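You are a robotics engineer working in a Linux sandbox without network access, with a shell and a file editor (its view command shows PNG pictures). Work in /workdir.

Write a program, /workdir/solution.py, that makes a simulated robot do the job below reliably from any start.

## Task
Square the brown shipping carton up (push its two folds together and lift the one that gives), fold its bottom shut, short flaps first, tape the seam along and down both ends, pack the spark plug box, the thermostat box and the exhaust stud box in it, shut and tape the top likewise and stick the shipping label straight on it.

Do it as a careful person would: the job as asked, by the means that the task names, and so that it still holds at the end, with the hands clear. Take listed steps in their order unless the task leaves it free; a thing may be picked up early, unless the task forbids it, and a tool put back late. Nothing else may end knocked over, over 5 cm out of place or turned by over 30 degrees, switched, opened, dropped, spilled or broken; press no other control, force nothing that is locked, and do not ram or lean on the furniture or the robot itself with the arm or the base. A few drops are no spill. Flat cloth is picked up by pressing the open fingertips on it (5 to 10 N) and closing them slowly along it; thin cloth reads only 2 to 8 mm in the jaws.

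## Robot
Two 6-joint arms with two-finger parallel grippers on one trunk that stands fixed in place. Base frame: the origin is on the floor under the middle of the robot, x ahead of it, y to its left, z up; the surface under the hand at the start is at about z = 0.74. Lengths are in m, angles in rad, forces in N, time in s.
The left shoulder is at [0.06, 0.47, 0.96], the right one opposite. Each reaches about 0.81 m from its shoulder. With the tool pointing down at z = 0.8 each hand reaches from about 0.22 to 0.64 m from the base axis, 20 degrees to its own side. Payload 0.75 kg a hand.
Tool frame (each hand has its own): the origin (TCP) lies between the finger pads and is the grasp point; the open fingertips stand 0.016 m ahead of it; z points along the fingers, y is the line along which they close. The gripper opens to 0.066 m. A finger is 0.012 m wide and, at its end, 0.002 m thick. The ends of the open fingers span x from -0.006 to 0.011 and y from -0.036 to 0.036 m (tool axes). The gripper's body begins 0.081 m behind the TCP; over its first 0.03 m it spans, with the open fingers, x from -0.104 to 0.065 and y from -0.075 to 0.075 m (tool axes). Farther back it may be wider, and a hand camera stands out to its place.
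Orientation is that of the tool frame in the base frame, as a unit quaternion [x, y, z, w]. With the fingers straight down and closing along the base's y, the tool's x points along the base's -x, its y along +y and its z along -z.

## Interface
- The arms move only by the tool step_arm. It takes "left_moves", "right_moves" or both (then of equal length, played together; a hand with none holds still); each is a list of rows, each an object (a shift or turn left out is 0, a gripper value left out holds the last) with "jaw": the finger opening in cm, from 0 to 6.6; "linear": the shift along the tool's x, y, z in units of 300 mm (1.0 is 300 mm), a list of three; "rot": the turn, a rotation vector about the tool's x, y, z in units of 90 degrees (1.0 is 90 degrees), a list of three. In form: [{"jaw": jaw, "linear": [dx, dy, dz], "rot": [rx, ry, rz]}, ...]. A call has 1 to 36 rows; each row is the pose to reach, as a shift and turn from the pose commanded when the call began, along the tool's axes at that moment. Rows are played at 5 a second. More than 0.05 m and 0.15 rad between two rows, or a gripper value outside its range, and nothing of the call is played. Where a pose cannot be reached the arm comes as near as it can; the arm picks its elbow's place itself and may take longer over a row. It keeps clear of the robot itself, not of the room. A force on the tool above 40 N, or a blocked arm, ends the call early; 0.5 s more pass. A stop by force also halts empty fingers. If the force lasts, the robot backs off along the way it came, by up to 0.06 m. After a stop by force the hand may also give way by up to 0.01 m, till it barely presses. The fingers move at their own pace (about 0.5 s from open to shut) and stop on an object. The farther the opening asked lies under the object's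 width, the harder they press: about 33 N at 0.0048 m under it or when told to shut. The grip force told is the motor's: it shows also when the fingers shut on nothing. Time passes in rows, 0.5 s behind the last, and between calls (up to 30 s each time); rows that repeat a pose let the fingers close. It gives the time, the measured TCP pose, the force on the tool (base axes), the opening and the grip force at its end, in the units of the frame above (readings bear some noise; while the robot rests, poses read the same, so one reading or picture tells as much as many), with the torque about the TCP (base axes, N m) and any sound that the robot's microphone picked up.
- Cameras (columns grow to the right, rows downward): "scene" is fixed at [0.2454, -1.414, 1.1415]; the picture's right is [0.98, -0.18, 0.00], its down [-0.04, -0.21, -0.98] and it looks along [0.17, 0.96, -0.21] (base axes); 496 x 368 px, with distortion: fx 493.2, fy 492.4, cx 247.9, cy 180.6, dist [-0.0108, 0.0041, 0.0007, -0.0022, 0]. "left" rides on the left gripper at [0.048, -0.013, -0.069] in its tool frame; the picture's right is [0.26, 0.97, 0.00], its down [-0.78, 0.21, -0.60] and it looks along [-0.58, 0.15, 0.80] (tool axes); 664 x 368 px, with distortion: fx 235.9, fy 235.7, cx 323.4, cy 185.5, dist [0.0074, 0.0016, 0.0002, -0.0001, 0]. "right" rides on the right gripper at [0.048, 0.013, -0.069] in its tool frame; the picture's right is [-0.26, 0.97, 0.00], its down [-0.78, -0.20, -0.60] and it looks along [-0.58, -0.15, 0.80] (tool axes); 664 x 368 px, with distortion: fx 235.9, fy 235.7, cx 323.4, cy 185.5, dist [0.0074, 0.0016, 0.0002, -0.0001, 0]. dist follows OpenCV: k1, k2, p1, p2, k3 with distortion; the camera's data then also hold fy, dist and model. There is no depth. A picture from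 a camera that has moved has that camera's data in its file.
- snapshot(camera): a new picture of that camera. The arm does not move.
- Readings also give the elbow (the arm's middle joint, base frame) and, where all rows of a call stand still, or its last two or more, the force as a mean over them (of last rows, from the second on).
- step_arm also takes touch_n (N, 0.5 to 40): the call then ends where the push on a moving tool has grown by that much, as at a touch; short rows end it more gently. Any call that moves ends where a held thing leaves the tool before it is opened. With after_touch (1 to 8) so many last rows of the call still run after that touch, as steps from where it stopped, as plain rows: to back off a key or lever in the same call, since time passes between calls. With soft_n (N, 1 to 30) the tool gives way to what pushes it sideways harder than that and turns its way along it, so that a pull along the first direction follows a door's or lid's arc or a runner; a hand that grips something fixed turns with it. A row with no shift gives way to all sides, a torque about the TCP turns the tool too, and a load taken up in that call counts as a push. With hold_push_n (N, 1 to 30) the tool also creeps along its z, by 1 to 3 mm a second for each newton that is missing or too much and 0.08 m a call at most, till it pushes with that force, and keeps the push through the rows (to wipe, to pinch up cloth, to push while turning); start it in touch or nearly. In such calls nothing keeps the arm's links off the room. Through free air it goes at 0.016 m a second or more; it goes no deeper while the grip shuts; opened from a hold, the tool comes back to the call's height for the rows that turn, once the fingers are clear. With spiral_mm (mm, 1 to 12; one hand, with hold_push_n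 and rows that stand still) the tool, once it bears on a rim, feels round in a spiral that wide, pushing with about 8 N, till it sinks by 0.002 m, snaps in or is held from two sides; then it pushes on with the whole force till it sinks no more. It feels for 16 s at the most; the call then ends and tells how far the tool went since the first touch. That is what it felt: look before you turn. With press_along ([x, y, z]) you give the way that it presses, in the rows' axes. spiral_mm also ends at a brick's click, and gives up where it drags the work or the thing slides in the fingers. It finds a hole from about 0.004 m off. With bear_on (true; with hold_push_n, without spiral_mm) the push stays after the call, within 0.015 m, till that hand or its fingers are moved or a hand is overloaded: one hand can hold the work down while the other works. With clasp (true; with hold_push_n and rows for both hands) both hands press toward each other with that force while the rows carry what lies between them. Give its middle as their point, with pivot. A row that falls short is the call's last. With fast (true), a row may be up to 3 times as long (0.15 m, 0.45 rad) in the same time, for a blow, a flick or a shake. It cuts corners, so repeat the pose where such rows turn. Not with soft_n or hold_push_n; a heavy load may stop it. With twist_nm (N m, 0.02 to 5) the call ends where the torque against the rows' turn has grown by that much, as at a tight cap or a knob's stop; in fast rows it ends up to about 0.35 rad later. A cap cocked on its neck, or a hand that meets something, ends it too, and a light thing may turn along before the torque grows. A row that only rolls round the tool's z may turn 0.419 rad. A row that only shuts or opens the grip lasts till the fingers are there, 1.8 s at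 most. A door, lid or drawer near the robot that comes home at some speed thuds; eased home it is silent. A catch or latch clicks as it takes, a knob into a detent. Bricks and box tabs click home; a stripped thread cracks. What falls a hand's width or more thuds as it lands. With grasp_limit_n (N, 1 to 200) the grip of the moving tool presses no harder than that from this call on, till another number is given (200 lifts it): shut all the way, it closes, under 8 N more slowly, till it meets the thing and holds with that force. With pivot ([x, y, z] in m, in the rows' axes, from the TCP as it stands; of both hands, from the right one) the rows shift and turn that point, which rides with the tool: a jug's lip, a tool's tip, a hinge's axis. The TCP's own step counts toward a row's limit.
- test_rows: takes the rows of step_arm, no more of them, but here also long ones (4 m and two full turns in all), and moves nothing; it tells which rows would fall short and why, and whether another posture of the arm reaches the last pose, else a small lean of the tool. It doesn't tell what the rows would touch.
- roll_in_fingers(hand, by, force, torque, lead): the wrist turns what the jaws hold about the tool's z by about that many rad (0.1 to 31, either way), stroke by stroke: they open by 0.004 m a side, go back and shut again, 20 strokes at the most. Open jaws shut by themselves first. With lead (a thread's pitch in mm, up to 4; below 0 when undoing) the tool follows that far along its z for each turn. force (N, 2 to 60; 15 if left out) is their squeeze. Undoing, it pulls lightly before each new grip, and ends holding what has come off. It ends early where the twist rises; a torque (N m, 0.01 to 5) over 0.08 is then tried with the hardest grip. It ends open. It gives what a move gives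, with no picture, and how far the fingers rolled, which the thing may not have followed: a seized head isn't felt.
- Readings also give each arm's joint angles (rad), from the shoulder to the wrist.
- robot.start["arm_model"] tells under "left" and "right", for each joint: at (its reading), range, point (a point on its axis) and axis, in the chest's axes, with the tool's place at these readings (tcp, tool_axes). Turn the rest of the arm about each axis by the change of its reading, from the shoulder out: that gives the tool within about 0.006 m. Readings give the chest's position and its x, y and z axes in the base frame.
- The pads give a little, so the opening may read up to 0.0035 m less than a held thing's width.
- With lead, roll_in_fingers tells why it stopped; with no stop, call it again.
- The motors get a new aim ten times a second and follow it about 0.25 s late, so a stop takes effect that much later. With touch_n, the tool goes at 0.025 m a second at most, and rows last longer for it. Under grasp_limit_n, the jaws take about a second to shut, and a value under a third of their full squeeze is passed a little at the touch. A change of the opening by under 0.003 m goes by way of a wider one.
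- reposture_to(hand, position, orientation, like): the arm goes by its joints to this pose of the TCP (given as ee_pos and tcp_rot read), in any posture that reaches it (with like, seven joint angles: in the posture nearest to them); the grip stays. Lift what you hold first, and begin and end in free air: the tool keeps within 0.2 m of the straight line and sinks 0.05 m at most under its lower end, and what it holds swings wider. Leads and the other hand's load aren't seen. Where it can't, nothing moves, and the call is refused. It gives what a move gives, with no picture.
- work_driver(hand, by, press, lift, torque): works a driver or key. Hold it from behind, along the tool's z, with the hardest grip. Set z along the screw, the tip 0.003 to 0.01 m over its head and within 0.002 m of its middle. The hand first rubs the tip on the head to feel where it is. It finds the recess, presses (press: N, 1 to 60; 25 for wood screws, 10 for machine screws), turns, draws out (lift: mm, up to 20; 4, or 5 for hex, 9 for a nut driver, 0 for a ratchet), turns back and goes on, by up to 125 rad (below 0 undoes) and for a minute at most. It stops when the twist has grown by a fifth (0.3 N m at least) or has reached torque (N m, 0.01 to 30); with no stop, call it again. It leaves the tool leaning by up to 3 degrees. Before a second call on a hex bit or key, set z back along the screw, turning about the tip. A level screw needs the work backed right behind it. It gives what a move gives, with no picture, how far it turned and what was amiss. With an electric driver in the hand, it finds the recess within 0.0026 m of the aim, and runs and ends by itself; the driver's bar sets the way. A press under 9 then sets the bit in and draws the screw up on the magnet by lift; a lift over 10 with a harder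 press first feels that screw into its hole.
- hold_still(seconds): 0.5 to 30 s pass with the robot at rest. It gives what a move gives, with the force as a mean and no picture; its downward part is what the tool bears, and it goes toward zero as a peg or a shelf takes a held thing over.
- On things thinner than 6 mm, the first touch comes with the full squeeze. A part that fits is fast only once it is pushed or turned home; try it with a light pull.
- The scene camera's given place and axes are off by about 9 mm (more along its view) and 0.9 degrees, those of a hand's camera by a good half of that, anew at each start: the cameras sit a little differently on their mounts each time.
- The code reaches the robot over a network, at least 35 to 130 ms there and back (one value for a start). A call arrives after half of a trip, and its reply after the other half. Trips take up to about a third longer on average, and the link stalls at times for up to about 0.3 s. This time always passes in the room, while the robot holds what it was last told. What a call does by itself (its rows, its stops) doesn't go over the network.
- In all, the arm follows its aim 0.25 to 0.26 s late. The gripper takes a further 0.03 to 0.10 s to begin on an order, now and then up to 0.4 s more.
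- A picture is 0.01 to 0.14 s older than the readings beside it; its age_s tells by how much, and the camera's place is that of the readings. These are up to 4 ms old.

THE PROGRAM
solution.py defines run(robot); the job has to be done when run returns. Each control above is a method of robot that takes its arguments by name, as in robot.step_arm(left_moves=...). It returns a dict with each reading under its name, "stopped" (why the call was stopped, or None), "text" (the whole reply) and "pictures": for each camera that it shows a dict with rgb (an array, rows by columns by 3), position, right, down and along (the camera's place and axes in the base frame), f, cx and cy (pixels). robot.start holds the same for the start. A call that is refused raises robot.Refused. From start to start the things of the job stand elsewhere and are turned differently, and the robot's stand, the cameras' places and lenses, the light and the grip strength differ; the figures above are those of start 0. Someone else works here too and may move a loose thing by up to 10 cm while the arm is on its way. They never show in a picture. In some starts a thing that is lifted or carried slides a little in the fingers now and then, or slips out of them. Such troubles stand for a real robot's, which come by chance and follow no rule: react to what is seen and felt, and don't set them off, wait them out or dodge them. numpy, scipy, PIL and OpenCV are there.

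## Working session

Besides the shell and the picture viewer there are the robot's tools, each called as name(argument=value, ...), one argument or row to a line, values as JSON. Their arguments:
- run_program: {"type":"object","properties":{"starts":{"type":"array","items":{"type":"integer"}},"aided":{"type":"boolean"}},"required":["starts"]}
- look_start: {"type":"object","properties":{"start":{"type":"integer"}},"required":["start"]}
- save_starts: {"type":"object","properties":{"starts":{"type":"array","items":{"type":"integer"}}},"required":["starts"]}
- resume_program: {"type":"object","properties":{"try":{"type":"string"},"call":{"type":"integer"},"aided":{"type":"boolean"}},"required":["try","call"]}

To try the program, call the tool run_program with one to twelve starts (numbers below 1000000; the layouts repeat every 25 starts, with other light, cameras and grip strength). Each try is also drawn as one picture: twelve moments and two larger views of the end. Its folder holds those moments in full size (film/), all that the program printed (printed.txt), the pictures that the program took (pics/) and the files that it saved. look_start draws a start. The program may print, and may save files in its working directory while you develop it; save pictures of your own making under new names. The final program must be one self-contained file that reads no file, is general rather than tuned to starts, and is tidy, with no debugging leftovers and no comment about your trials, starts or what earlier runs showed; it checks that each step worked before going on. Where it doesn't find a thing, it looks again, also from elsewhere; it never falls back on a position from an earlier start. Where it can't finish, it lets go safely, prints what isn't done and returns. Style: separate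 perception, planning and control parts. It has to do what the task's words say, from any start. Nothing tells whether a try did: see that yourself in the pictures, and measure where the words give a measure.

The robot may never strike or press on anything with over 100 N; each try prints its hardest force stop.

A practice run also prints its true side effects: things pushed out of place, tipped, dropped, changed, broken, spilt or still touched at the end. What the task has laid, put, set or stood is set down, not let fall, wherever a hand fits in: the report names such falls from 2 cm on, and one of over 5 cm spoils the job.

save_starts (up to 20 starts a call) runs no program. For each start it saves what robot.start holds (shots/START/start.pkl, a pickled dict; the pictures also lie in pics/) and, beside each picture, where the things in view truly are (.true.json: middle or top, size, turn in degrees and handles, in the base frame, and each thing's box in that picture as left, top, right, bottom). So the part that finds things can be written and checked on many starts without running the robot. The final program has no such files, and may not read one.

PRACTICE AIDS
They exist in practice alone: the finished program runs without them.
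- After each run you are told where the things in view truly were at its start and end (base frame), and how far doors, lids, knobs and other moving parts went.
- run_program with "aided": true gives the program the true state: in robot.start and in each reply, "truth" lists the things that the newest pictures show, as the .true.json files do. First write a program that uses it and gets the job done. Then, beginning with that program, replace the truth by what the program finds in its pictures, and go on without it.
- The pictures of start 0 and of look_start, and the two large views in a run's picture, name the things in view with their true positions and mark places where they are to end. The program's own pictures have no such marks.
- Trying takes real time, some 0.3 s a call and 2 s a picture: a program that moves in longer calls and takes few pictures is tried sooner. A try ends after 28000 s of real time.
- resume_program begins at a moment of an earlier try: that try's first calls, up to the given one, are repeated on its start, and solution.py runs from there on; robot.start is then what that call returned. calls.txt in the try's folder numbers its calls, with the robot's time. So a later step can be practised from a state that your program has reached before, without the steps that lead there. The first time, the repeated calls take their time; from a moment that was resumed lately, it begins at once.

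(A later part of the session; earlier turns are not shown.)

```bash
cd /workdir; cat src/e_things.py
```

```text
# =============================================================================
# Perception: things by their silhouettes
# =============================================================================

GOODS = {"spark plug box": ("yellow", vec(0.048, 0.092, 0.04)), "thermostat box": ("green", vec(0.056, 0.07, 0.04)),
         "exhaust stud box": ("blue", vec(0.045, 0.075, 0.03))}
# The feeder's frame lies under its middle, with x pointing away from the label's free end.
FEEDER = Block(Pose((0.004, 0, 0.036)), (0.11, 0.12, 0.072))
LABEL = Block(Pose((-0.033, 0, 0.075)), (0.1, 0.064, 0.0002))
# The tape gun's frame lies in its roller, with x from the handle to the roller and z along the roll's axle.
GUN_HEIGHT = 0.029
GUN_MIDDLE, GUN_NECK = Pose((-0.1425, 0.053, 0)), Pose((-0.18, 0.035, 0))
GUN_RED = [Block(Pose((-0.2265, 0.0345, 0)), (0.133, 0.021, 0.032)).edges, cylinder(-0.1045, 0.0625, 0.038, 0.025),
           Block(Pose((-0.172, 0.0345, -0.02)), (0.024, 0.021, 0.014)).corners, cylinder(-0.1045, 0.0625, 0.016, 0.029)[::3]]
GUN_TAPE = [cylinder(-0.1045, 0.0625, 0.0525, -0.024, 0.024),
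            Block(Pose((-0.03, 0.026, 0), rot_z(-55 * DEG)), (0.075, 0.001, 0.048)).edges]
GUN = Spheres([(0, 0, z, 0.015) for z in (-0.015, 0.015)], [(-0.03, 0.012, z, 0.022) for z in (-0.01, 0.01)],
              np.insert(cylinder(-0.1045, 0.0625, 0.026, 0)[::4], 3, 0.034, axis=1),
              [(x, 0.035, 0, 0.021) for x in np.arange(-0.28, -0.15, 0.028)])
# The angles at which the carton's short and long flaps come to rest in the course of the job.
FLAP_RESTS = np.array([(0, 0), (0, -53), (90, -53), (90, 0), (90, 42), (90, 90)]) * DEG


class Silhouette:
    """A thing's patch in one picture. A model, a list of convex sets of points, fits where it covers the patch's
    rim and shows nowhere on bare ground."""

    def __init__(self, view, mask, ground):
        self.view, self.camera, self.mask = view, view.pose, mask
        ground = ground | grown(ground, 9) & grown(mask, 9)
        self.astray = cv2.distanceTransform((ground & ~mask).astype(np.uint8), cv2.DIST_L2, 5).astype(float)
        rim = np.vstack(cv2.findContours(mask.astype(np.uint8), cv2.RETR_EXTERNAL, cv2.CHAIN_APPROX_NONE)[0])[:, 0]
        self.rim = rim[::max(2, len(rim) // 250)].astype(float)
        self.free = np.mean(view.shows(self.rim) & (sample(grown(view.robot_mask, 5), self.rim) == 0))

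    def middle(self, height):
        return self.view.on_plane(self.rim, (TABLE + height) * EZ).mean(0)

    def misfit(self, parts):
        pixels = self.view.project(np.vstack(parts), self.camera)
        uncovered = np.inf
        for part in np.split(pixels, np.cumsum([len(part) for part in parts[:-1]], dtype=int)):
            hull = part[cv2.convexHull(part.astype(np.float32), returnPoints=False)[:, 0]]
            normals = np.diff(hull, axis=0, append=hull[:1]) @ [[0, -1], [1, 0]]
            normals /= np.hypot(*normals.T)[:, None] + 1e-9
            uncovered = np.minimum(uncovered, (self.rim @ normals.T - (hull * normals).sum(1)).max(1))
        inside = np.clip(pixels, 0, self.view.size - 1)
        astray = map_coordinates(self.astray, inside.T[::-1], order=1) - np.abs(pixels - inside).sum(1)
        return np.maximum(np.concatenate([uncovered + 0.5, astray]), 0)


def fit_model(misfit, starts, spread, scales=(12, 4, 1.5)):
    """The parameters that fit best from any of the starts, and the share of points that are left far off."""
    fits = [(robust_fit(misfit, start, start, spread, scales[0]), start) for start in np.array(starts, float)]
    x, start = min(fits, key=lambda fit: np.log1p(misfit(fit[0]) ** 2 / 4).sum())
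    for scale in scales[1:]:
        x = robust_fit(misfit, x, start, spread, scale)
    return x, np.mean(misfit(x) > 3.5)


def all_misfits(silhouettes, parts):
    return np.concatenate([silhouette.misfit(parts) for silhouette in silhouettes])


def convex(mask):
    hull = cv2.convexHull(cv2.findNonZero(mask.astype(np.uint8)))
    return cv2.fillConvexPoly(np.zeros(mask.shape, np.uint8), hull, 1) > 0


def patch(view, mask, table, height, span, least):
    """The largest piece of a mask over the table, with the pieces within span of it; None if that is small."""
    count, labels, stats, middles = cv2.connectedComponentsWithStats(mask.astype(np.uint8))
    if count < 2:
        return None
    places = view.on_plane(middles[1:], (TABLE + height) * EZ)
    depth = view.pose.local(places)[:, 2]
    area = stats[1:, cv2.CC_STAT_AREA] * (depth / view.focal[0]) ** 2
    area *= (depth > 0) & (depth < 0.7) & (table.distance(places - height * EZ) < 0.02)
    near = (np.linalg.norm(places - places[area.argmax()], axis=1) < span) & (area > 0.03 * area.max())
    return np.isin(labels, 1 + np.flatnonzero(near)) if area[near].sum() > least else None


def pieces_at(mask, expected, least):
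    """The pieces of a mask that overlap most with where a thing is expected; None if by fewer pixels than least."""
    labels = cv2.connectedComponents(mask.astype(np.uint8))[1]
    overlap = np.bincount(labels[expected], minlength=2)[1:]
    return np.isin(labels, 1 + np.flatnonzero(overlap > 0.15 * overlap.max())) if overlap.max() > least else None


def convex_silhouettes(views, mask_of, table, height, span, least):
    """The best few silhouettes of a convex thing that agree on where it is, and that place."""
    masks = [(view, patch(view, mask_of(view), table, height, span, least)) for view in views]
    found = [Silhouette(view, convex(mask), view.table_mask) for view, mask in masks if mask is not None]
    found = [silhouette for silhouette in found if silhouette.free > 0.45]
    if not found:
        return [], None
    places = np.array([silhouette.middle(height) for silhouette in found])
    worth = np.array([s.free ** 4 / np.linalg.norm(s.camera.p - place) for s, place in zip(found, places)])
    agree = np.linalg.norm(places[:, None] - places, axis=2) < 0.05
    anchor = (agree @ worth + worth).argmax()
    return [found[i] for i in np.argsort(-worth) if agree[anchor, i]][:4], places[anchor, :2]


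def find_table(views):
    """The table's top as a flat Block; its edges are where the brightness drops."""
    top = TopView(0, cell=0.005, y=(-1.05, 0.8))
    light = top.votes(views, lambda view: view.light)
    x, y = top.points[:, 0, 0], top.points[0, :, 1]

    def edge(places, profile, allowed):
        return places[allowed][np.convolve(profile, [1, 1, 1, 0, -1, -1, -1], "same")[allowed].argmax()]
    front = edge(x, np.median(light[:, np.abs(y + 0.2) < 0.5], 1), x < 0.4)
    along = np.median(light[(x > front) & (x < 0.75)], 0)
    right, left = edge(y, along, (y > -1) & (y < -0.6)), edge(y, -along, (y > 0.15) & (y < 0.75))
    return Block(on_table(front + 0.33, (left + right) / 2, 0), (0.66, left - right, 0))


def find_goods(name, views, table, floor=0.0):
    """One of the small boxes as a Block, on whichever face it lies, or None."""
    colour, size = GOODS[name]
    silhouettes, middle = convex_silhouettes(views, lambda view: view.mask(colour), table, floor + 0.025, size[1], 0.0006)
    if not silhouettes:
        return None
    for lying in (size, size[[2, 1, 0]], size[[2, 0, 1]]):
        def block(place):
            return Block(on_table(*place, floor + lying[2] / 2), lying)
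        place, off = fit_model(lambda place: all_misfits(silhouettes, [block(place).edges]),
                               [(*middle, yaw) for yaw in np.arange(4) * 45 * DEG], vec(0.03, 0.03, 1), (5, 1.5))
        if off < 0.08:
            return block(place)
    return None


def find_feeder(views, table):
    """The label feeder's pose, or None."""
    silhouettes, middle = convex_silhouettes(views, lambda view: (view.dark_patches[0] > 0) & ~view.robot_mask,
                                             table, 0.045, 0.12, 0.004)
    if not silhouettes:
        return None
    place, off = fit_model(lambda place: all_misfits(silhouettes, [on_table(*place)(FEEDER.edges)]),
                           [(*middle, yaw) for yaw in vec(-30, 0, 30) * DEG], vec(0.03, 0.03, 0.5), (5, 1.5))
    return on_table(*place) if off < 0.15 else None


def find_leaflet(views, table):
    """The sloping leaflet at the back of the table as a Block, found by its white lower margin; or None."""
    top = TopView(0.005, cell=0.006, x=(table.pose.p[0], table.pose.p[0] + 0.22), y=(-0.75, 0.1))
    place, fit = top.best(top.votes(views, lambda view: view.white_mask),
                          lambda x, y: framed(x - 0.015, y, 0.015, 0.21, 0.03) * (x < 0.03), 0.25, np.arange(-30, 31, 3) * DEG)
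    slope = Block(Pose(R=rot_y(30 * DEG)) @ Pose((0.03, 0, 0.15)), (0.07, 0.44, 0.32))
    return slope.at(on_table(*place)) if fit > 0.15 else None


def gun_silhouettes(view, red):
    """The Silhouettes of the tape gun's red parts, and of those together with its tape."""
    labels = cv2.connectedComponents(closed(red | view.mask("tape"), 7).astype(np.uint8))[1]
    return [Silhouette(view, mask, view.pale_mask) for mask in (red, np.isin(labels, labels[red]))]


def gun_misfit(pairs, pose):
    red, tape = [pose(part) for part in GUN_RED], [pose(part) for part in GUN_TAPE]
    return np.concatenate([np.append(reds.misfit(red), whole.misfit(red + tape)) for reds, whole in pairs])


def find_gun(views, table):
    """The pose of the tape gun where it lies on the table, or None."""
    reds = [(view, patch(view, opened(view.mask("red"), 3), table, 0.045, 0.3, 0.001)) for view in views]
    pairs = [gun_silhouettes(view, red) for view, red in reds if red is not None]
    if not pairs:
        return None

    def pose(place):
        return on_table(*place, GUN_HEIGHT) @ Pose((0.17, -0.045, 0))
    middle = pairs[0][0].middle(0.045)
    place, off = fit_model(lambda place: gun_misfit(pairs, pose(place)), [(*middle[:2], yaw) for yaw in np.arange(-2, 4)],
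                           vec(0.05, 0.05, 1))
    return pose(place) if off < 0.15 else None


def gun_offset(one, other):
    """How far apart two poses of the tape gun are, by its middle or by its turn."""
    shift, turn = (one @ GUN_MIDDLE).gap(other @ GUN_MIDDLE)
    return max(shift, 0.1 * turn)


def gun_lies_at(view, pose):
    """Whether the tape gun's red handle and roll show where this pose has them."""
    red = grown(view.mask("red"), 7)
    regions = [view.covered(pose(part)) & ~view.robot_mask for part in GUN_RED[:2]]
    return all((red & region).sum() >= 0.6 * region.sum() - 100 for region in regions)


def track_gun(view, expected):
    """The pose of the tape gun in the other hand, or None. It may have slid and turned between the pads."""
    silhouettes = []
    for colour, part in (("red", GUN_RED[0]), ("tape", GUN_TAPE[0])):
        mask = pieces_at(opened(closed(view.mask(colour), 3), 3), grown(view.covered(expected(part)), 15), 400)
        if mask is None:
            return None
        silhouettes.append(Silhouette(view, mask, view.pale_mask))

    def pose(e):
        return expected @ GUN_NECK @ Pose(e[:3], rot(e[3:])) @ GUN_NECK.inverse()
    e, off = fit_model(lambda e: gun_misfit([silhouettes], pose(e)), [np.zeros(6)], vec(0.01, 0.0005, 0.004, 0.002, 0.08, 0.002))
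    return pose(e) if off < 0.3 else None


def seam_aside(view, top, x):
    """How far beside its expected line the seam's dark slit shows at this place along the carton's top, or None."""
    grey = view.log[..., 1]
    slit = np.minimum(cv2.morphologyEx(grey, cv2.MORPH_BLACKHAT, square(9)), 0.5) * closed(view.mask("card"), 9)
    along, offsets = np.linspace(-0.07, min(x, 0.11) - 0.015, 30), np.arange(-0.022, 0.0221, 0.0005)
    lines = np.array([np.linspace(near, far, len(along)) for near, far in product(offsets, repeat=2)])
    fits = sample(slit, view.project(top(np.stack([0 * lines + along, lines, 0 * lines], -1)))).mean(1)
    return np.polyval(np.polyfit(along, lines[fits.argmax()], 1), x) if fits.max() > 0.1 else None


def roller_aside(view, gun, top):
    """How far beside the seam the gun's roller is, seen along the seam by the band of tape that runs onto it; or None."""
    tape = view.mask("tape") - 1.0 * ~(view.mask("tape") | view.robot_mask)
    offsets = np.arange(-0.07, 0.0701, 0.001)
    band = gun(np.linspace((-0.008, -0.005, 0), (-0.026, 0.02, 0), 8))
    profile = sample(tape, view.project(band + offsets[:, None, None] * top.R[:, 1])).mean(1)
    fits = np.convolve(profile, np.repeat((-1, 1, -1), (10, 49, 10)), "same") / 69
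    x, y, _ = top.local(gun.p)
    seam = seam_aside(view, top, x)
    note("band", round(fits.max(), 2), round(y + offsets[fits.argmax()], 4), seam and round(seam, 4))
    return y + offsets[fits.argmax()] - seam if fits.max() > 0.5 and seam is not None else None


def carton_silhouettes(views, guess, gun):
    silhouettes = []
    for view in views:
        mask = view.mask("card") | view.mask("tape")
        for part in GUN_TAPE if gun else ():
            mask &= ~grown(view.covered(gun(part)), 9)
        expected = view.covered(np.vstack([panel.edges for panel in guess.panels()]))
        mask = pieces_at(opened(closed(mask, 5), 5), expected, 1500)
        if mask is not None:
            silhouettes.append(Silhouette(view, binary_fill_holes(mask), view.pale_mask))
    return silhouettes


def carton_mismatch(silhouettes, carton):
    """How much of the silhouettes the carton leaves uncovered and how much ground it covers, as a share of their area.
    What is dark may be the carton's inside or may hide it, and counts little."""
    shares = []
    for silhouette in silhouettes:
        view, mask = silhouette.view, silhouette.mask
        differs = mask ^ np.any([view.covered(panel.corners) for panel in carton.panels()], 0)
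        shares.append(np.where(mask | view.pale_mask, 1, 0.08)[differs].sum() / mask.sum())
    return np.mean(shares)


def fit_carton(silhouettes, guess, looseness):
    """The carton with its place, skew and free flaps fitted, and its mismatch."""
    free = (guess.flaps < SHUT_FLAP) & [[True], [not guess.upright]]

    def carton(e):
        flaps = guess.flaps.copy()
        flaps[free] += e[4:]
        fitted = Carton(Pose(guess.pose.p + (*e[:2], 0), rot_z(e[2]) @ guess.pose.R), guess.skew + e[3], flaps)
        return fitted if guess.upright else fitted.resting()
    spread = vec(*vec(0.01, 0.01, 0.05) * looseness, 0.05 if (guess.flaps < SHUT_FLAP).all() else 0.01, *[0.05] * free.sum())
    e, _ = fit_model(lambda e: all_misfits(silhouettes, [panel.edges for panel in carton(e).panels()]),
                     [0 * spread], spread, (25 * looseness, 10, 4, 1.5))
    return carton(e), carton_mismatch(silhouettes, carton(e))


def likely_cartons(silhouettes, guesses):
    """The shapes and turns that the guessed cartons may have taken, laid over the silhouettes; the best come first."""
    def middle(silhouette, pixels, carton):
        hull = cv2.convexHull(np.clip(pixels, 0, silhouette.view.size).astype(np.float32))
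        moments = cv2.moments(hull)
        return silhouette.view.on_plane([vec(moments["m10"], moments["m01"]) / (moments["m00"] + 1e-9)], carton.pose.p)[0]

    shapes, cartons = [], []
    for guess in {guess.upright: guess for guess in guesses[::-1]}.values():
        shapes += ([guess.folded(*angles) for angles in FLAP_RESTS] if guess.upright else
                   [lying_carton(flat_under(guess), skew * DEG) for skew in (5, 35, 72)])
    for shape, turn in product(guesses + shapes, np.arange(-75, 76, 15) * DEG):
        carton = shape.moved(Pose(shape.pose.p, rot_z(turn) @ shape.pose.R))
        corners = np.vstack([panel.corners for panel in carton.panels()])
        shift = np.mean([middle(s, s.rim, carton) - middle(s, s.view.project(corners, s.camera), carton) for s in silhouettes], 0)
        cartons.append(carton.moved(carton.pose + shift))
    return sorted(cartons, key=partial(carton_mismatch, silhouettes))


def track_carton(views, guesses, gun, thorough):
    """The carton as fitted from the best of some guesses, of which the first is preferred, and its mismatch.
    If none of them fits well, or the search is to be thorough, other shapes and places are tried too."""
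    silhouettes = carton_silhouettes(views, guesses[0], gun)
    if not silhouettes:
        return None, np.inf
    fits = [fit_carton(silhouettes, guess, 1) for guess in guesses]

    def best():
        return min(fits, key=lambda fit: fit[1] - 0.004 * (fit is fits[0]))
    for needed in (thorough, False):
        if needed or best()[1] > 0.05:
            fits += [fit_carton(silhouettes, guess, 3) for guess in likely_cartons(silhouettes, guesses)[:6]]
            guesses = [best()[0]]
            fits.append(fit_carton(silhouettes, guesses[0], 1))
    return best()


def carton_has_moved(view, carton, gun):
    """Whether a good part of the carton's outline is far from where it should be."""
    parts = [panel.edges for panel in carton.panels()]
    return any(np.mean(silhouette.misfit(parts) > 20) > 0.17 for silhouette in carton_silhouettes([view], carton, gun))


def shows_in_carton(name, view, carton):
    """Whether one of the small boxes is seen through the carton's opening."""
    opening = view.covered(Block(carton.top, (LENGTH, WIDTH, 0)).edges)
    return (opened(view.mask(GOODS[name][0]), 3) & opening).sum() > 200


def tape_shows(views, carton, points):
    """For points on the shut carton: 1 where tape is seen, -1 where bare card is, 0 where neither."""
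    body, votes = Block(carton.pose, (LENGTH, WIDTH, 2 * LONG_CREASE)), 0
    for view in views:
        shown = sample(1.0 * view.mask("tape") - view.mask("card"), view.project(points))
        votes = votes + shown * ~body.hides(view.pose.p, points)
    return np.sign(np.round(votes))


def measure_tape(views, carton):
    """How far down each end the tape runs unbroken from the seam's middle; below 0 if it stops short of the edge."""
    half, tails = LENGTH / 2 + BOARD, []
    depths = np.arange(-half - 0.01, 0.073, 0.003)
    for side in (1, -1):
        lines = [[(side * (half + min(0, depth)), y, -max(0, depth)) for depth in depths] for y in (-0.008, 0.008)]
        shown = np.min([tape_shows(views, carton, carton.top(line)) for line in lines], 0)
        unbroken = np.cumsum(np.convolve(shown < 0, np.ones(4), "same") >= 3) == 0
        tails.append(depths[unbroken & (shown > 0)].max(initial=-half))
    return tails


def fit_label(views, expected, margin):
    """The pose of the label, in the plane of the expected pose and within a margin of it; or None."""
    silhouettes = []
    for view in views:
        ground = view.mask("card") | view.mask("tape") | (view.dark_patches[0] > 0) & ~view.robot_mask
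        near = view.covered(Block(expected, LABEL.size + (2 * margin, 2 * margin, 0)).edges)
        place = view.covered(Block(expected, LABEL.size).edges)
        mask = pieces_at(opened(closed(view.white_mask & (view.light > 0.8), 5), 5) & near, place, 0.2 * place.sum() + 50)
        if mask is not None:
            silhouettes.append(Silhouette(view, convex(mask), ground))
    if not silhouettes:
        return None

    def pose(e):
        return expected @ Pose((*e[:2], 0), rot_z(e[2]))
    e, off = fit_model(lambda e: all_misfits(silhouettes, [Block(pose(e), LABEL.size).edges]),
                       [(0, 0, turn) for turn in (0, -0.3, 0.3)], vec(0.02, 0.02, 0.3))
    return pose(e) if off < 0.35 else None


def find_label(views, expected, margin):
    """Like fit_label, with a second fit round the first."""
    rough = fit_label(views, expected, margin)
    return rough and fit_label(views, rough, 0.012)
```

```bash
cd /workdir; cat src/n_look.py
```

```text
# =============================================================================
# Looking: the hands' cameras are brought to where they see what is wanted
# =============================================================================

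class Lookout:
    """Takes the pictures that keep the World up to date."""

    def __init__(self, pilot, world):
        self.pilot, self.world = pilot, world
        self.left, self.right = self.arms = pilot.arms
        self.calibration = self.doubted_place = None
        self.in_doubt, self.foreseen = False, []

    def look_from(self, poses):
        self.pilot.go({arm: [pose] for arm, pose in poses.items()}, jaws={arm: JAW_OPEN for arm in poses if not arm.loaded})
        return [self.pilot.look(arm) for arm in poses]

    def watch(self, target, arms, distance=0.33, azimuth=None, dip=68 * DEG):
        obstacles = self.world.obstacles() + [arm_spheres(arm, arm.joints) for arm in self.arms if arm not in arms]
        return self.look_from({arm: plan_view(arm, target, distance, obstacles, azimuth, dip) for arm in arms})

    def overview(self, roll=0.0):
        """Pictures of the whole table from above, left and right by turns."""
        return [view for y in (0.45, 0.2) for view in self.look_from(
            {arm: Pose((0.34, y * arm.chain.side - 0.07, 1.07), pointing(0, 104 * DEG, roll * arm.chain.side)) for arm in self.arms})]

    def search(self, what, find, views):
        """What a finder makes of these pictures or, failing that, of more that are taken all over the table."""
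        places = [(self.left, 0.42, 0.28), (self.right, 0.45, -0.55), (self.left, 0.5, 0.05), (self.left, 0.3, 0.1),
                  (self.right, 0.5, -0.2), (self.right, 0.3, -0.2), (self.right, 0.45, 0.0)]
        found = find(views)
        while found is None and places:
            arm, x, y = places.pop(0)
            found = find(self.watch(vec(x, y, TABLE), [arm], dip=85 * DEG))
        if found is None:
            raise Failure(f"the {what} is nowhere to be seen")
        return found

    def calibrate(self):
        """Fit the arms' errors to views of the flat carton; gives the views."""
        for roll in (0.0, 0.6, -0.6):
            self.calibration = calibration = Calibration([arm.chain for arm in self.arms])
            views = self.overview(roll)
            place = find_flat_carton(views[1::2])
            if place is None:
                continue
            calibration.places.append(place)
            for view in views[1:]:
                calibration.add(view)
            for arm in self.arms:
                target = vec(np.clip(place[0], 0.37, 0.46), max(place[1], -0.25) + 0.03 * arm.chain.side, TABLE)
                for pose in calibration_poses(arm.chain, target, 6):
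                    self.pilot.begin({arm: [pose]})
                    views.append(self.pilot.look(arm))
                    calibration.add(views[-1])
                calibration.fingers.append(match_fingers([view for view in views if view.chain is arm.chain]))
            fits = calibration.solve()
            note("calibration", fits.round(2))
            good = [found.view.chain for (found, _), fit in zip(calibration.outlines, fits) if fit > 0.6]
            if min(good.count(arm.chain) for arm in self.arms) >= 4:
                return views
        raise Failure("the flat carton is not seen well enough")

    def survey(self):
        world, views = self.world, self.calibrate()
        near = self.look_from({self.left: Pose((0.36, 0.22, 1.0), pointing(-20 * DEG, 100 * DEG)),
                               self.right: Pose((0.38, -0.52, 1.0), pointing(0, 108 * DEG))})
        views += near
        table = world.table = find_table(views)
        world.leaflet = find_leaflet(views, table)
        world.gun = self.search("tape gun", partial(find_gun, table=table), near[1:])
        world.feeder = self.search("label feeder", partial(find_feeder, table=table), views)
        for name in GOODS:
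            world.goods[name] = self.search(name, partial(find_goods, name, table=table), views)
        world.carton = lying_carton(self.calibration.carton, 2 * DEG)

    def flat_carton(self, expected):
        """The pose of the flat carton, which should lie about as expected."""
        self.calibration.places.append(vec(*expected.p[:2], expected.yaw))
        self.world.carton = lying_carton(expected, 2 * DEG)
        flat = self.search("flat carton", lambda views: self.calibration.carton if self.calibration.relocate(views) else None,
                           self.watch(expected.p, self.arms, 0.32, dip=72 * DEG))
        self.world.carton = lying_carton(flat, 2 * DEG)
        probe("flat")
        return flat

    def carton(self, expected):
        """The carton as it is now. It should be as expected, or else as it was or as foreseen."""
        world = self.world
        guesses = list(dict.fromkeys([expected, world.carton, *self.foreseen]))
        world.carton = expected
        for distance, dip, tolerance in ((0.35, 62, 0.075), (0.38, 72, 0.085), (0.36, 50, 0.1), (0.42, 62, 0.15)):
            target = world.carton.pose.p
            views = self.watch(target - 0.02 * EZ, self.arms, distance, dip=dip * DEG)
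            found, mismatch = track_carton(views, guesses, world.gun, self.in_doubt)
            if mismatch < 0.3:
                world.carton = found
                guesses.append(found)
            probe("carton", mismatch)
            if mismatch < tolerance and np.linalg.norm(found.pose.p - target) < 0.06:
                self.in_doubt, self.foreseen = False, []
                return found
        raise Failure("the carton is not recognised")

    def known_carton(self):
        return self.carton(self.world.carton) if self.in_doubt else self.world.carton

    def confirm_carton(self, arm):
        """A last look before the hands touch the carton, in case somebody has moved it.
        A place that has been doubted and found right is not doubted again."""
        carton = self.world.carton
        if self.doubted_place and stride(self.doubted_place, carton.pose) < 0.01:
            self.doubted_place = None
        elif carton_has_moved(self.pilot.look(arm), carton, self.world.gun):
            self.doubted_place = carton.pose
            raise Failure("the carton is not where it was")

    def goods(self, name):
        """One of the small boxes, looked at anew from close by."""
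        place = self.world.goods[name].pose.p
        arm = min(self.arms, key=lambda arm: np.linalg.norm(arm.chain.shoulder - place) - 0.1 * arm.chain.side)
        box = self.search(name, partial(find_goods, name, table=self.world.table), self.watch(place, [arm], 0.25, dip=85 * DEG))
        self.world.goods[name] = box
        probe(name)
        return box

    def gun(self):
        """The tape gun on the table; if it has slipped out of the hand, it is looked for under that."""
        world, held = self.world, self.right.pose @ Taping.GRIP.inverse()
        world.gun = world.gun or on_table(*held.p[:2], held.yaw, GUN_HEIGHT)
        views = self.watch(world.gun((-0.15, 0.04, 0)), [self.right], 0.3, azimuth=0.0, dip=104 * DEG)
        world.gun = self.search("tape gun", partial(find_gun, table=world.table), views)
        probe("gun")
        return world.gun

    def gun_in_hand(self, plan):
        """The tool's pose in the frame of the gun that it holds."""
        expected = self.right.pose @ plan.grip.inverse()
        views = self.watch(expected((-0.08, 0.04, 0)), [self.left], 0.3, azimuth=plan.top.yaw, dip=50 * DEG)
        gun = track_gun(views[0], expected)
        probe("held gun", gun, expected)
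        return (gun or expected).inverse() @ self.right.pose

    def roller(self, plan):
        """How many mm beside the seam the left hand sees the gun's roller; 0 if it does not see that."""
        aside = roller_aside(self.pilot.look(self.left), self.right.pose @ plan.grip.inverse(), plan.top)
        probe("roller", plan, (999, 0, 0, 0))
        return np.clip(1000 * (aside or 0), -30, 30)

    def packed(self, name):
        """Whether one of the small boxes is in the carton."""
        carton = self.known_carton()
        return any(shows_in_carton(name, *self.watch(carton.pose.p, [self.left], 0.3, carton.pose.yaw, dip * DEG), carton)
                   for dip in (76, 66))

    def taped(self, depth):
        """Whether tape runs along the whole upper seam and this far down both ends."""
        carton = self.carton(self.world.carton)
        if carton.flaps[0].min() < SHUT_FLAP:
            return False
        obstacles, yaw = self.world.obstacles(), carton.pose.yaw
        views = self.look_from({arm: plan_view(arm, carton.top((-0.1 * arm.chain.side, 0, -0.03)), 0.22, obstacles, azimuth, 60 * DEG)
                                for arm, azimuth in zip(self.arms, (yaw, yaw + np.pi - 0.4))})
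        note("TAPE", np.round(measure_tape(views, carton), 3))
        return min(measure_tape(views, carton)) > depth

    def label_on_feeder(self):
        """The pose of the label on the feeder, or None. The feeder is looked for anew if the label is not where it was."""
        world = self.world
        for distance, dip in ((0.24, 75), (0.3, 85), (0.22, 62)):
            views = self.watch(world.feeder(LABEL.pose.p), [self.left], distance, dip=dip * DEG)
            label = find_label(views, world.feeder @ LABEL.pose, 0.014)
            probe("label", label)
            if label:
                world.feeder = label @ LABEL.pose.inverse()
                return label
            world.feeder = self.search("label feeder", partial(find_feeder, table=world.table), views)
        return None

    def label_in_hand(self, plan):
        """The holder's pose in the frame of the label that it holds, as the presser sees it; or None."""
        expected = plan.holder.pose @ plan.hold.inverse() @ plan.DROOP
        label = find_label([self.pilot.look(plan.presser)], expected, 0.04)
        probe("label", label)
        return label and label.inverse() @ expected @ plan.hold

    def label_on_carton(self, plan):
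        """The label's pose beside the planned one."""
        for dip in (85, 70):
            label = find_label(self.watch(plan.spot.p, [plan.presser], 0.24, dip=dip * DEG), plan.spot, 0.03)
            probe("label", label, plan.spot)
            if label:
                return plan.spot.inverse() @ label
        raise Failure("the label is not seen on the carton")
```

```bash
cd /workdir; cat src/h_plan.py src/k_moves.py
```

```text
# =============================================================================
# Planning
# =============================================================================

def pointing(azimuth, dip, roll=0.0):
    """Tool axes with z along azimuth and dip; at roll 0 the camera is on the lower or near side."""
    return rot_z(azimuth) @ rot_y(np.pi / 2 + dip) @ rot_z(roll)


def tips_at(point, R):
    """The tool pose that has the middle between the fingertips at a point."""
    return Pose(point - R @ FINGERTIP, R)


def rest_pose(chain):
    return Pose(chain.shoulder + vec(0.27, -0.04 * chain.side, 0.1), pointing(-0.2 * chain.side, 85 * DEG))


def viewpoint(chain, target, distance, R):
    """The tool pose with these axes from which the camera sees the target just past the fingertips."""
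    sight = R @ unit((-0.3, 0.1 * chain.side, 0.95))
    return Pose(target - distance * sight - R @ CAMERA_MOUNT[chain.name].p, R)


def plan_view(arm, target, distance, obstacles, azimuth=None, dip=68 * DEG):
    """A tool pose with room to spare that sees the target from about this far, by default from the arm's own side."""
    azimuth = heading(target - arm.chain.shoulder) if azimuth is None else azimuth
    changes = product((0, 0.25, -0.25, 0.5, -0.5, 0.9, -0.9), (0, 0.17, -0.17, 0.35, -0.35), (0, 0.6, -0.6), (0, 0.04, -0.04, 0.09))
    for turn, tilt, roll, back in sorted(changes, key=lambda change: np.abs(change) @ (1, 1.3, 1.5, 7)):
        pose = viewpoint(arm.chain, target, distance + back, pointing(azimuth + turn, dip + tilt, roll))
        if room(arm, [pose], obstacles, least_ease=2 * DEG) > 0.04:
            return pose
    raise Failure(f"the {arm.name} hand cannot look at {np.round(target, 2)}")


def calibration_poses(chain, target, count):
    """Reachable views of the target whose joint angles differ as much as they can, in a short order."""
    toward = heading(target - chain.shoulder)
    options = []
    for turn in (-0.6, -0.3, 0, 0.3, 0.6):
        for dip in vec(55, 70, 85, 100, 115) * DEG:
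            for roll in (-2.4, -1.6, -0.8, 0, 0.8, 1.6, 2.4):
                for distance in (0.27, 0.37):
                    pose = viewpoint(chain, target, distance, pointing(toward + turn, dip, roll))
                    q = chain.solve(pose)
                    steep = (pose @ chain.mount()).p[2] - target[2] > 0.7 * distance
                    if (q is not None and steep and 0.4 < q[4] < 1.9 and abs(q[3]) < 1.2 and q[2] > 0.6
                            and pose.p[2] > TABLE + 0.17 and 0.25 < pose.p[0] < 0.5):
                        options.append((q * vec(2, 2, 2, 1.5, 1.5, 0.6), pose))
    chosen = options[:1]
    while options and len(chosen) < count:
        chosen.append(max(options, key=lambda o: min(np.linalg.norm(o[0] - c[0]) for c in chosen)))
    return [pose for _, pose in sorted(chosen, key=lambda o: o[0][5])]


# =============================================================================
# Planning: manoeuvres
# =============================================================================

SHUT = 0.002
SPRUNG_BACK = 72 * DEG


def between(x, xs, *columns):
    """Each column's value at x."""
    return [np.interp(x, xs, column) for column in columns]


class Manoeuvre:
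    """The plan of one step. ways holds each working arm's key poses and jaws its opening; cartons lists the
    shapes that the carton takes meanwhile."""
    cartons = ()

    def __init__(self, ways, jaws):
        self.ways, self.jaws = ways, jaws

    @cached_property
    def postures(self):
        """For each arm, its ease and the wrist's bend."""
        return {arm: arm.chain.best_bend(way) for arm, way in self.ways.items()}

    @cached_property
    def volume(self):
        """The room that hands and carton take."""
        hands = [hand_spheres(self.jaws[arm]).at(pose).rows for arm, way in self.ways.items() for pose in way]
        rows = np.vstack(hands + [panel.spheres.rows for carton in self.cartons for panel in carton.panels()])
        return Spheres(rows)

    def merit(self, fixtures, at_least=-1.0):
        """1 or more if it is within easy reach and well clear of the fixtures; below 0 it is cramped."""
        ease = min(ease for ease, _ in self.postures.values()) / (10 * DEG)
        return ease if ease <= at_least else min(ease, (self.volume.gaps(fixtures).min() - 0.008) / 0.015)


class Shove:
    """A push on an edge of the flat carton, along an azimuth of its frame. Off the middle it also turns the carton."""
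    GYRATION = 0.11

    def __init__(self, azimuth, aside, distance):
        self.azimuth, self.distance = azimuth, distance
        along, across, half = direction(azimuth), direction(azimuth + np.pi / 2), vec(FLAT_HALF, LONG_CREASE + FLAP, 0)
        offset = aside * (abs(across @ half) - 0.047) + 1e-6
        self.point = offset * across - along * half
        self.pivot, self.lever = -self.GYRATION ** 2 / offset * across, offset + self.GYRATION ** 2 / offset
        self.result = self.motion(1)

    def motion(self, share):
        return Pose(self.pivot, rot_z(-share * self.distance / self.lever)) @ Pose(-self.pivot)


class Sliding(Manoeuvre):
    """Two fingertips that brush the table give the flat carton a Shove."""

    def __init__(self, arm, flat, shove, dip, roll):
        self.arm, self.flat, self.shove, self.R = arm, flat, shove, pointing(shove.azimuth, dip, roll)
        self.goal = flat @ shove.result
        self.ways = {arm: [self.push(0, 0.018) + 0.07 * EZ, self.push(0, 0.018), self.push(1), self.push(1, 0.02) + 0.05 * EZ]}
        self.jaws = {arm: JAW_OPEN}

    def push(self, share, gap=0.005):
        point = self.shove.point - gap * direction(self.shove.azimuth) - 0.001 * EZ
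        return self.flat @ self.shove.motion(share) @ tips_at(point, self.R)


class Shifting(Manoeuvre):
    """Both hands press lightly on the flat carton's folds and slide it between them."""
    last = 1

    def __init__(self, arms, flat, goal, dips):
        self.flat, self.goal, self.dips = flat, goal, dict(zip(arms, vec(*dips) * DEG))
        self.ways = {arm: [self.clasp(arm, 0, 0.015) + 0.07 * EZ, self.clasp(arm, 0, 0.012), self.clasp(arm, 0.5),
                           self.clasp(arm, 1), self.clasp(arm, 1, 0.02)] for arm in arms}
        self.jaws = dict.fromkeys(arms, JAW_OPEN)

    def clasp(self, arm, stage, gap=0.0):
        R = pointing(np.pi * (arm.name == "right"), self.dips[arm])
        return self.flat.toward(self.goal, stage) @ tips_at(vec(-arm.chain.side * (FLAT_HALF + 0.005 + gap), 0, -0.001), R)


class Squaring(Manoeuvre):
    """The left fingers stop the flat carton's low fold. One right finger pushes the raised fold against them and
    lifts it; then the other bears on the top and bends the carton past square, so that it stays open."""
    SPAN = 0.055
    LIFTING_TIP, BEARING_TIP, STOPPING_TIP = vec(0.004, -SPAN / 2, 0.016), vec(0.004, SPAN / 2 + 0.001, 0.016), vec(-0.001, 0, 0.016)

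    def __init__(self, arms, flat):
        self.flat = flat
        left, right = arms
        self.ways = {left: [self.stop(0.012, 0.06), self.stop(0.012, 0.004), self.stop(0.002, 0.006, 94 * DEG)],
                     right: [self.push(0.014, 0.07), self.push(0, 0.008), *(self.lift(a * DEG) for a in (20, 45, 75, 94)),
                             *(self.bend(stage) for stage in range(6))]}
        self.ways[left].append(self.ways[left][-1] @ Pose(-0.1 * EZ))
        self.jaws = {left: 0.06, right: self.SPAN}
        self.cartons = [lying_carton(flat, angle * DEG) for angle in (2, 90, 130)]

    @staticmethod
    def result(flat):
        return lying_carton(flat @ Pose(0.025 * EX), SPRUNG_BACK)

    def stop(self, gap, height, opened=0.0):
        R = pointing(0, np.interp(opened / DEG, (6, 45, 100), (67, 47, 41)) * DEG)
        return self.flat @ Pose(vec(-FLAT_HALF - gap, 0, height) - R @ self.STOPPING_TIP, R)

    def right_hand(self, point, dip, tip):
        R = pointing(np.pi, dip, np.pi / 2)
        return self.flat @ Pose(point - R @ tip, R)

    def push(self, gap, height):
        return self.right_hand(vec(FLAT_HALF + gap, 0, height), 69 * DEG, self.LIFTING_TIP)

    @staticmethod
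    def fold(opened):
        return vec(FLAT_HALF - WIDTH + WIDTH * np.cos(opened), 0, BOARD + WIDTH * np.sin(opened))

    def lift(self, opened, squeeze=0.025, lean=0.0):
        x, z, dip = between(opened / DEG, (6, 30, 60, 90), (-squeeze, -0.008, -0.003, 0),
                            (-0.001, -0.003, -0.006, -0.006), (69, 63, 55, 55))
        return self.right_hand(self.fold(opened) + (x, 0, z), dip * DEG + lean, self.LIFTING_TIP)

    def bend(self, stage):
        opened, shift, press, dip = between(stage, range(6), (94, 110, 130, 110, 90, 70), (0, 0, 0.02, 0.02, 0.02, 0.02),
                                            (0.015, 0.015, 0.008, 0.004, 0.002, 0), (92, 100, 100, 100, 92, 92))
        return self.right_hand(self.fold(opened * DEG) + (shift - self.SPAN, 0, BOARD - press), dip * DEG, self.BEARING_TIP)


class Standing(Manoeuvre):
    """A hand pinches the lying carton's upper flap, at a slant to its edge, and stands the carton on end."""
    LIFT = 0.018

    def __init__(self, arm, carton, station, slant, camera_up):
        self.arm, self.carton, self.goal = arm, carton, station
        side = arm.chain.side
        R = axes((-side * np.sin(slant), 0, -np.cos(slant)), x=side * (-1 if camera_up else 1) * EX)
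        self.pinch = tips_at(vec(0.02 * side, -BOARD / 2, FLAP - 0.03), R)
        astride = tips_at(carton.flap(2)(self.pinch(FINGERTIP)) - 0.005 * EZ, self.hold(0).R)
        self.ways = {arm: [astride @ Pose(-0.06 * EZ) - 0.02 * EZ, astride, *(self.hold(share) for share in np.linspace(0, 1, 6)),
                           self.hold(1) @ Pose(-0.06 * EZ)]}
        self.jaws = {arm: 0.055}
        self.cartons = [self.carton_at(share, sag).resting() for share in np.linspace(0.2, 1, 5) for sag in (0.15, 0)]

    def carton_at(self, share, sag=0.0):
        """The carton at a share of its way; as it hangs from the flap, its turn may stay behind by the share sag."""
        start = self.carton.pose
        pose = Pose(start.toward(self.goal, share).p, start.toward(self.goal, share - sag).R)
        return self.carton.moved(pose).resting(self.LIFT * min(1, 2 * share))

    def hold(self, share):
        return self.carton_at(share).flap(2, 0, -26 * DEG * max(0, 1 - 3 * share)) @ self.pinch


class ShortFolding(Manoeuvre):
    """Each hand pushes the short flap on its side far enough in that it stays; this also squares the carton."""
    start, OVERBEND = 0, 158 * DEG

    def __init__(self, arms, carton):
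        self.carton = carton
        self.ways = {arm: [self.push(arm, 0, 0.035) + 0.04 * EZ, self.push(arm, 0, 0.012), self.push(arm, np.pi / 2),
                           self.push(arm, self.OVERBEND)] for arm in arms}
        self.jaws, self.cartons = dict.fromkeys(arms, SHUT), [carton]

    def push(self, arm, angle, gap=0.0):
        squared = (np.pi / 2 - self.carton.skew) * np.clip(angle / (70 * DEG), 0, 1)
        carton = Carton(self.carton.pose @ Pose(R=rot_z(-squared / 4)), self.carton.skew + squared)
        out, dip = between(angle / DEG, (0, 45, 90, 130, 150), (0.055, 0.055, 0.04, 0.036, 0.034), (45, 57, 70, 85, 85))
        k = end_wall(arm)
        R = pointing(heading(carton.wall(k).R[:, 1]), dip * DEG, -arm.chain.side * np.pi / 2)
        return tips_at(carton.flap(k, 0, angle)((0, -BOARD - 0.002 - gap, out)), R)


def end_wall(arm):
    return 3 if arm.name == "left" else 1


def long_wall(arm):
    return 2 if arm.name == "left" else 0


class LongFolding(Manoeuvre):
    """The left hand folds the far long flap down and the right hand the near one."""

    def __init__(self, arms, carton):
        self.carton = carton
        self.start = min(-1 * DEG, carton.flaps[0, ::2].min())
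        self.ways = {arm: [self.push(arm, self.start, 0.016) + 0.06 * EZ, self.push(arm, self.start, 0.016), self.push(arm, 0),
                           self.push(arm, 100 * DEG)] for arm in arms}
        self.jaws, self.cartons = dict(zip(arms, (SHUT, JAW_OPEN))), [carton]

    def push(self, arm, angle, gap=0.0):
        """Where the flap leans outward, the fingertips keep below its edge and the fingers' sides push."""
        yaw, turn = self.carton.pose.yaw, np.interp(angle / DEG, (0, 70), (22, 10)) * DEG
        R = pointing(yaw - turn, 40 * DEG, -np.pi / 2) if arm.name == "left" else pointing(yaw + np.pi / 2, 60 * DEG)
        edge = self.carton.flap(long_wall(arm), 0, angle) @ Pose(FLAP * EZ, rot_x(min(0, angle)))
        return tips_at(edge((0, -BOARD - 0.005 - gap, -0.02 + 0.004 * min(0, angle))), R)


class Splaying(Manoeuvre):
    """Both hands bend the long flaps outward, to make room for the hand that packs."""
    start, OVERBEND, REST = 0, -100 * DEG, -52 * DEG

    def __init__(self, arms, carton):
        self.carton = carton
        self.ways = {arm: [self.push(arm, 0, 0.025) + 0.05 * EZ, self.push(arm, 0, 0.025), self.push(arm, self.OVERBEND)]
                     for arm in arms}
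        self.jaws, self.cartons = dict.fromkeys(arms, SHUT), [carton.folded(0, self.OVERBEND)]

    def push(self, arm, angle, gap=0.0):
        R = pointing(self.carton.pose.yaw + np.pi * (arm.name == "right"), 55 * DEG)
        return tips_at(self.carton.flap(long_wall(arm), 0, angle)((0, 0.002 + gap, 0.06)), R)


class Clasping(Manoeuvre):
    """Both hands press their open fingertips on the carton's ends and take it through some poses."""

    def __init__(self, arms, carton, poses, tilts, rolls, height):
        self.carton, self.poses, self.tilts, self.height = carton, poses, vec(*tilts) * DEG, height
        self.rolls, self.last = dict(zip(arms, vec(*rolls) * DEG)), len(poses) - 1
        self.ways = {arm: [self.clasp(arm, 0, 0.05) + 0.04 * EZ, *(self.clasp(arm, stage) for stage in range(len(poses))),
                           self.clasp(arm, self.last, 0.03)] for arm in arms}
        self.jaws, self.cartons = dict.fromkeys(arms, 0.06), [carton.moved(pose) for pose in poses]

    def clasp(self, arm, stage, gap=0.0):
        k = min(int(stage), self.last - 1)
        wall = self.carton.moved(self.poses[k].toward(self.poses[k + 1], stage - k)).wall(end_wall(arm))
        tilt = np.interp(stage, range(len(self.tilts)), self.tilts)
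        R = wall.R @ axes(EY, x=-EZ) @ rot_z(self.rolls[arm]) @ rot_y(tilt)
        return tips_at(wall((0, -BOARD - gap - 0.004 * abs(np.sin(tilt)), self.height)), R)


def carrying(arms, carton, station, tilt=30, rolls=(-20, 20)):
    goal = Pose((*station.p[:2], carton.pose.p[2] + 0.003), station.R)
    return Clasping(arms, carton, [carton.pose, goal], (tilt, tilt), rolls, -0.005)


def turning_over(arms, carton, station, roll=-40):
    aloft = on_table(min(station.p[0], 0.38), -0.06, -np.pi / 2, 0.2)
    poses = [carton.pose, *(aloft @ Pose(R=rot_x(-angle * DEG)) for angle in (0, 60, 120, 180)),
             *(station @ Pose(height * EZ, rot_x(np.pi)) for height in (0.09, 0.052))]
    return Clasping(arms, carton, poses, (30, 25, 8, -8, -25, -35, -35), (roll, 20), -0.015)


class Taping(Manoeuvre):
    """The right hand rolls the gun up the carton's right end, along the seam and down the left end, and leans it
    back onto its blade. The left hand holds the flaps down ahead of the roller, then steadies the carton's edge.
    The roller's stations give its place along the carton and above its top, in mm, and the gun's lean in degrees.
    On a wall the handle pries the fingers apart, so there the hand also twists ahead of the gun by some degrees."""
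    GRIP = tips_at(vec(-0.173, 0.035, -0.0205), pointing(0, 57 * DEG))
    READY, START = (150, 15, 22), (135, -58, 16)
    OFF_THE_WALL, PRESSED, UP, PAST_THE_EDGE = (150, -45, 20), (112, -57, 13), (112, -3, 15), (114, 14, 17)
    ONTO_THE_TOP, ON_THE_TOP = [(102, 21, 18), (90, 16, 18), (87, -2, 17)], 8
    TO_THE_MIDDLE, TO_THE_EDGE = [(50, -4, 16), (10, -4, 15)], [(-45, -4, 13), (-104, -4, 13), (-112, 14, 20)]
    BEYOND_THE_EDGE = [(-128, 18, 48), (-135, 8, 55)]
    ON_THE_FAR_WALL, OFF_THE_FAR_WALL = (-110, -17, 62), (-138, -36, 55)
    ON_THE_EDGE, LOW_ON_THE_WALL, TAIL = -8, -36, 50
    FIRMLY = -0.042
    CUT = [(-110, -48, 55), (-110, -54, 39)]
    CUT_HARDER = [(-108, -58, 31)]
    AWAY = [(-160, -50, 42), (-160, 40, 28)]

    def __init__(self, arms, carton, grip=GRIP):
        self.top, self.grip, self.aside = carton.top, grip, 0
        left, right = arms
        stations = [self.READY, self.START, *self.ONTO_THE_TOP[:2], self.TO_THE_MIDDLE[1], self.TO_THE_EDGE[1],
                    (-90, -6, 45), (-140, -10, 60), *self.AWAY]
        self.ways = {left: [self.hold_flaps(0.075), self.hold_flaps(0)], right: [self.roller(*s) for s in stations]}
        self.jaws, self.cartons = {left: JAW_OPEN, right: 0.022}, [carton]
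        self.steadying = Manoeuvre({left: [self.steady(0.02), self.steady(0)]}, {left: SHUT})

    @classmethod
    def taking(cls, gun):
        return [gun @ cls.GRIP @ Pose(-0.06 * EZ), gun @ cls.GRIP]

    def within_reach(self, arm, x, z, lean, twist):
        """The pose for a station; short of it if that would stretch the arm, less twisted if the wrist is at its limit."""
        x += next((short for short in range(0, 60, 3) if not arm.chain.stretched_by(self.roller(x + short, z, lean))), 0)
        poses = [self.roller(x, z, lean, twist - less) for less in range(12)]
        return next((pose for pose in poses if arm.chain.solve(pose, arm.bend) is not None), poses[0])

    def across(self, x, lean):
        """How many mm beside the seam the roller is aimed, since the arm gives under the gun's weight and its push."""
        return self.aside + np.interp(x, (-100, 10, 90, 102, 112), (5, 4, 1, 1, 4)) + np.interp(lean, (22, 50), (0, 7))

    def roller(self, x, z, lean, twist=0):
        gun = Pose(vec(x, self.across(x, lean), z) / 1000, axes(-EY, x=-EZ) @ rot_z(lean * DEG))
        return self.top @ gun @ self.twisted(twist)

    def allow_for(self, station, seen):
        """The roller is seen so many mm beside the seam at a station; take it that the gun has swung between the pads."""
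        swing = (seen - self.across(*station[::2])) / 1000 / GUN_NECK.p[0]
        self.grip = GUN_NECK @ Pose(R=rot_y(swing)) @ GUN_NECK.inverse() @ self.grip

    def twisted(self, twist):
        """The tool's pose in the gun's frame."""
        return self.grip @ Pose(R=rot_z(-twist * DEG))

    def hold_flaps(self, height):
        R = pointing(0, 42 * DEG)
        return self.top @ Pose(vec(-0.06, 0, height) - R @ vec(0.011, 0, 0.016), R)

    def steady(self, height):
        return self.top @ tips_at(vec(-0.07, 0.062, height), pointing(-40 * DEG, 30 * DEG, np.pi))


class Righting(Manoeuvre):
    """A hand takes the fallen tape gun loosely by its handle and lifts it until it hangs from the fingers; laying
    then stands its roller on the table and lays it down, right way up. dips are the tool's when it takes the gun,
    stands it up and has laid it down."""
    HEEL = Pose((0.012, 0, -0.027))

    def __init__(self, arm, gun, goal, x, lean, roll, dips):
        point, half_turn = vec(x, GUN_NECK.p[1], 0), np.pi * (gun.R[2, 2] * goal.R[2, 2] < 0)
        take = Pose(gun(point), rot_z(gun.yaw) @ rot_x(lean) @ pointing(0, dips[0], roll))
        nearer = take.toward(rest_pose(arm.chain), 0.4).p
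        hung = Pose((*nearer[:2], TABLE + 0.05 - x), pointing(gun.yaw, (dips[0] + np.pi / 2) / 2, roll))
        lay = [Pose((goal @ self.HEEL @ Pose(R=rot_y(rise)) @ self.HEEL.inverse())(point) - 0.004 * EZ,
                    pointing(goal.yaw, np.interp(rise, (0, np.pi / 2), dips[:0:-1]), roll + half_turn))
               for rise in np.linspace(np.pi / 2, 0, 7)]
        self.ways, self.jaws = {arm: [take @ Pose(-0.06 * EZ), take, take + 0.06 * EZ, hung]}, {arm: 0.055}
        self.laying = Manoeuvre({arm: [lay[0] + 0.035 * EZ, *lay]}, self.jaws)
        self.load = GUN.at(hung.inverse() @ Pose(hung.p, rot_z(gun.yaw) @ rot_y(np.pi / 2) @ rot_z(-gun.yaw) @ gun.R) @ Pose(-point))


class Peeling(Manoeuvre):
    """A hand pinches the label's free end from above and below and draws it off the feeder."""
    PINCH = Pose(-0.035 * EX)

    def __init__(self, arm, label, askew, roll):
        self.arm, self.askew, self.roll = arm, askew, roll
        pinch = tips_at(self.PINCH.p, pointing(askew, 14 * DEG, roll))
        way = [pinch - 0.045 * direction(askew, 10 * DEG)] + [pinch + vec(x, 0, z) for x, z in (
            (0, 0), (-0.01, 0.003), (-0.04, 0.01), (-0.085, 0.02), (-0.105, 0.05))]
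        self.ways, self.jaws = {arm: [label @ pose for pose in way]}, {arm: 0.03}


class Labelling(Manoeuvre):
    """The holder lays the label on a top flap, free end first, and keeps its own body beyond the carton's end.
    The presser presses the label on, from that end. hold is the holder's pose in the label's frame."""
    DROOP = Peeling.PINCH @ Pose(R=rot_y(10 * DEG)) @ Peeling.PINCH.inverse()
    WHILE_HELD, WHEN_FREE = np.linspace(0.04, 0.004, 4), np.linspace(-0.008, -0.044, 4)

    def __init__(self, peeling, presser, carton, flap, turn, dip, roll):
        self.holder, self.presser, self.pressing = peeling.arm, presser, pointing(np.pi, dip, roll)
        self.hold = tips_at(Peeling.PINCH.p, pointing(peeling.askew, 0, peeling.roll))
        self.pitch = 21 * DEG / np.cos(peeling.askew)
        self.spot = carton.top @ Pose(0.038 * flap * EY, rot_z(turn)) @ Pose(-0.055 * abs(peeling.askew) * EX)
        self.ways = {self.holder: [self.lay(-0.02, 0.085), self.lay(-0.035, 0.008), self.lay(-0.13, 0.04)],
                     presser: [self.press(0.11, 0.08), self.press(0.04, 0), self.press(-0.044, 0)]}
        self.jaws = {self.holder: 0.0, presser: 0.04}

    def lay(self, x, height):
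        return self.spot @ Pose((x, 0, height), rot_y(self.pitch)) @ Peeling.PINCH.inverse() @ self.hold

    def press(self, x, height):
        return self.spot @ tips_at(vec(x, 0, height + 0.003), self.pressing)
```

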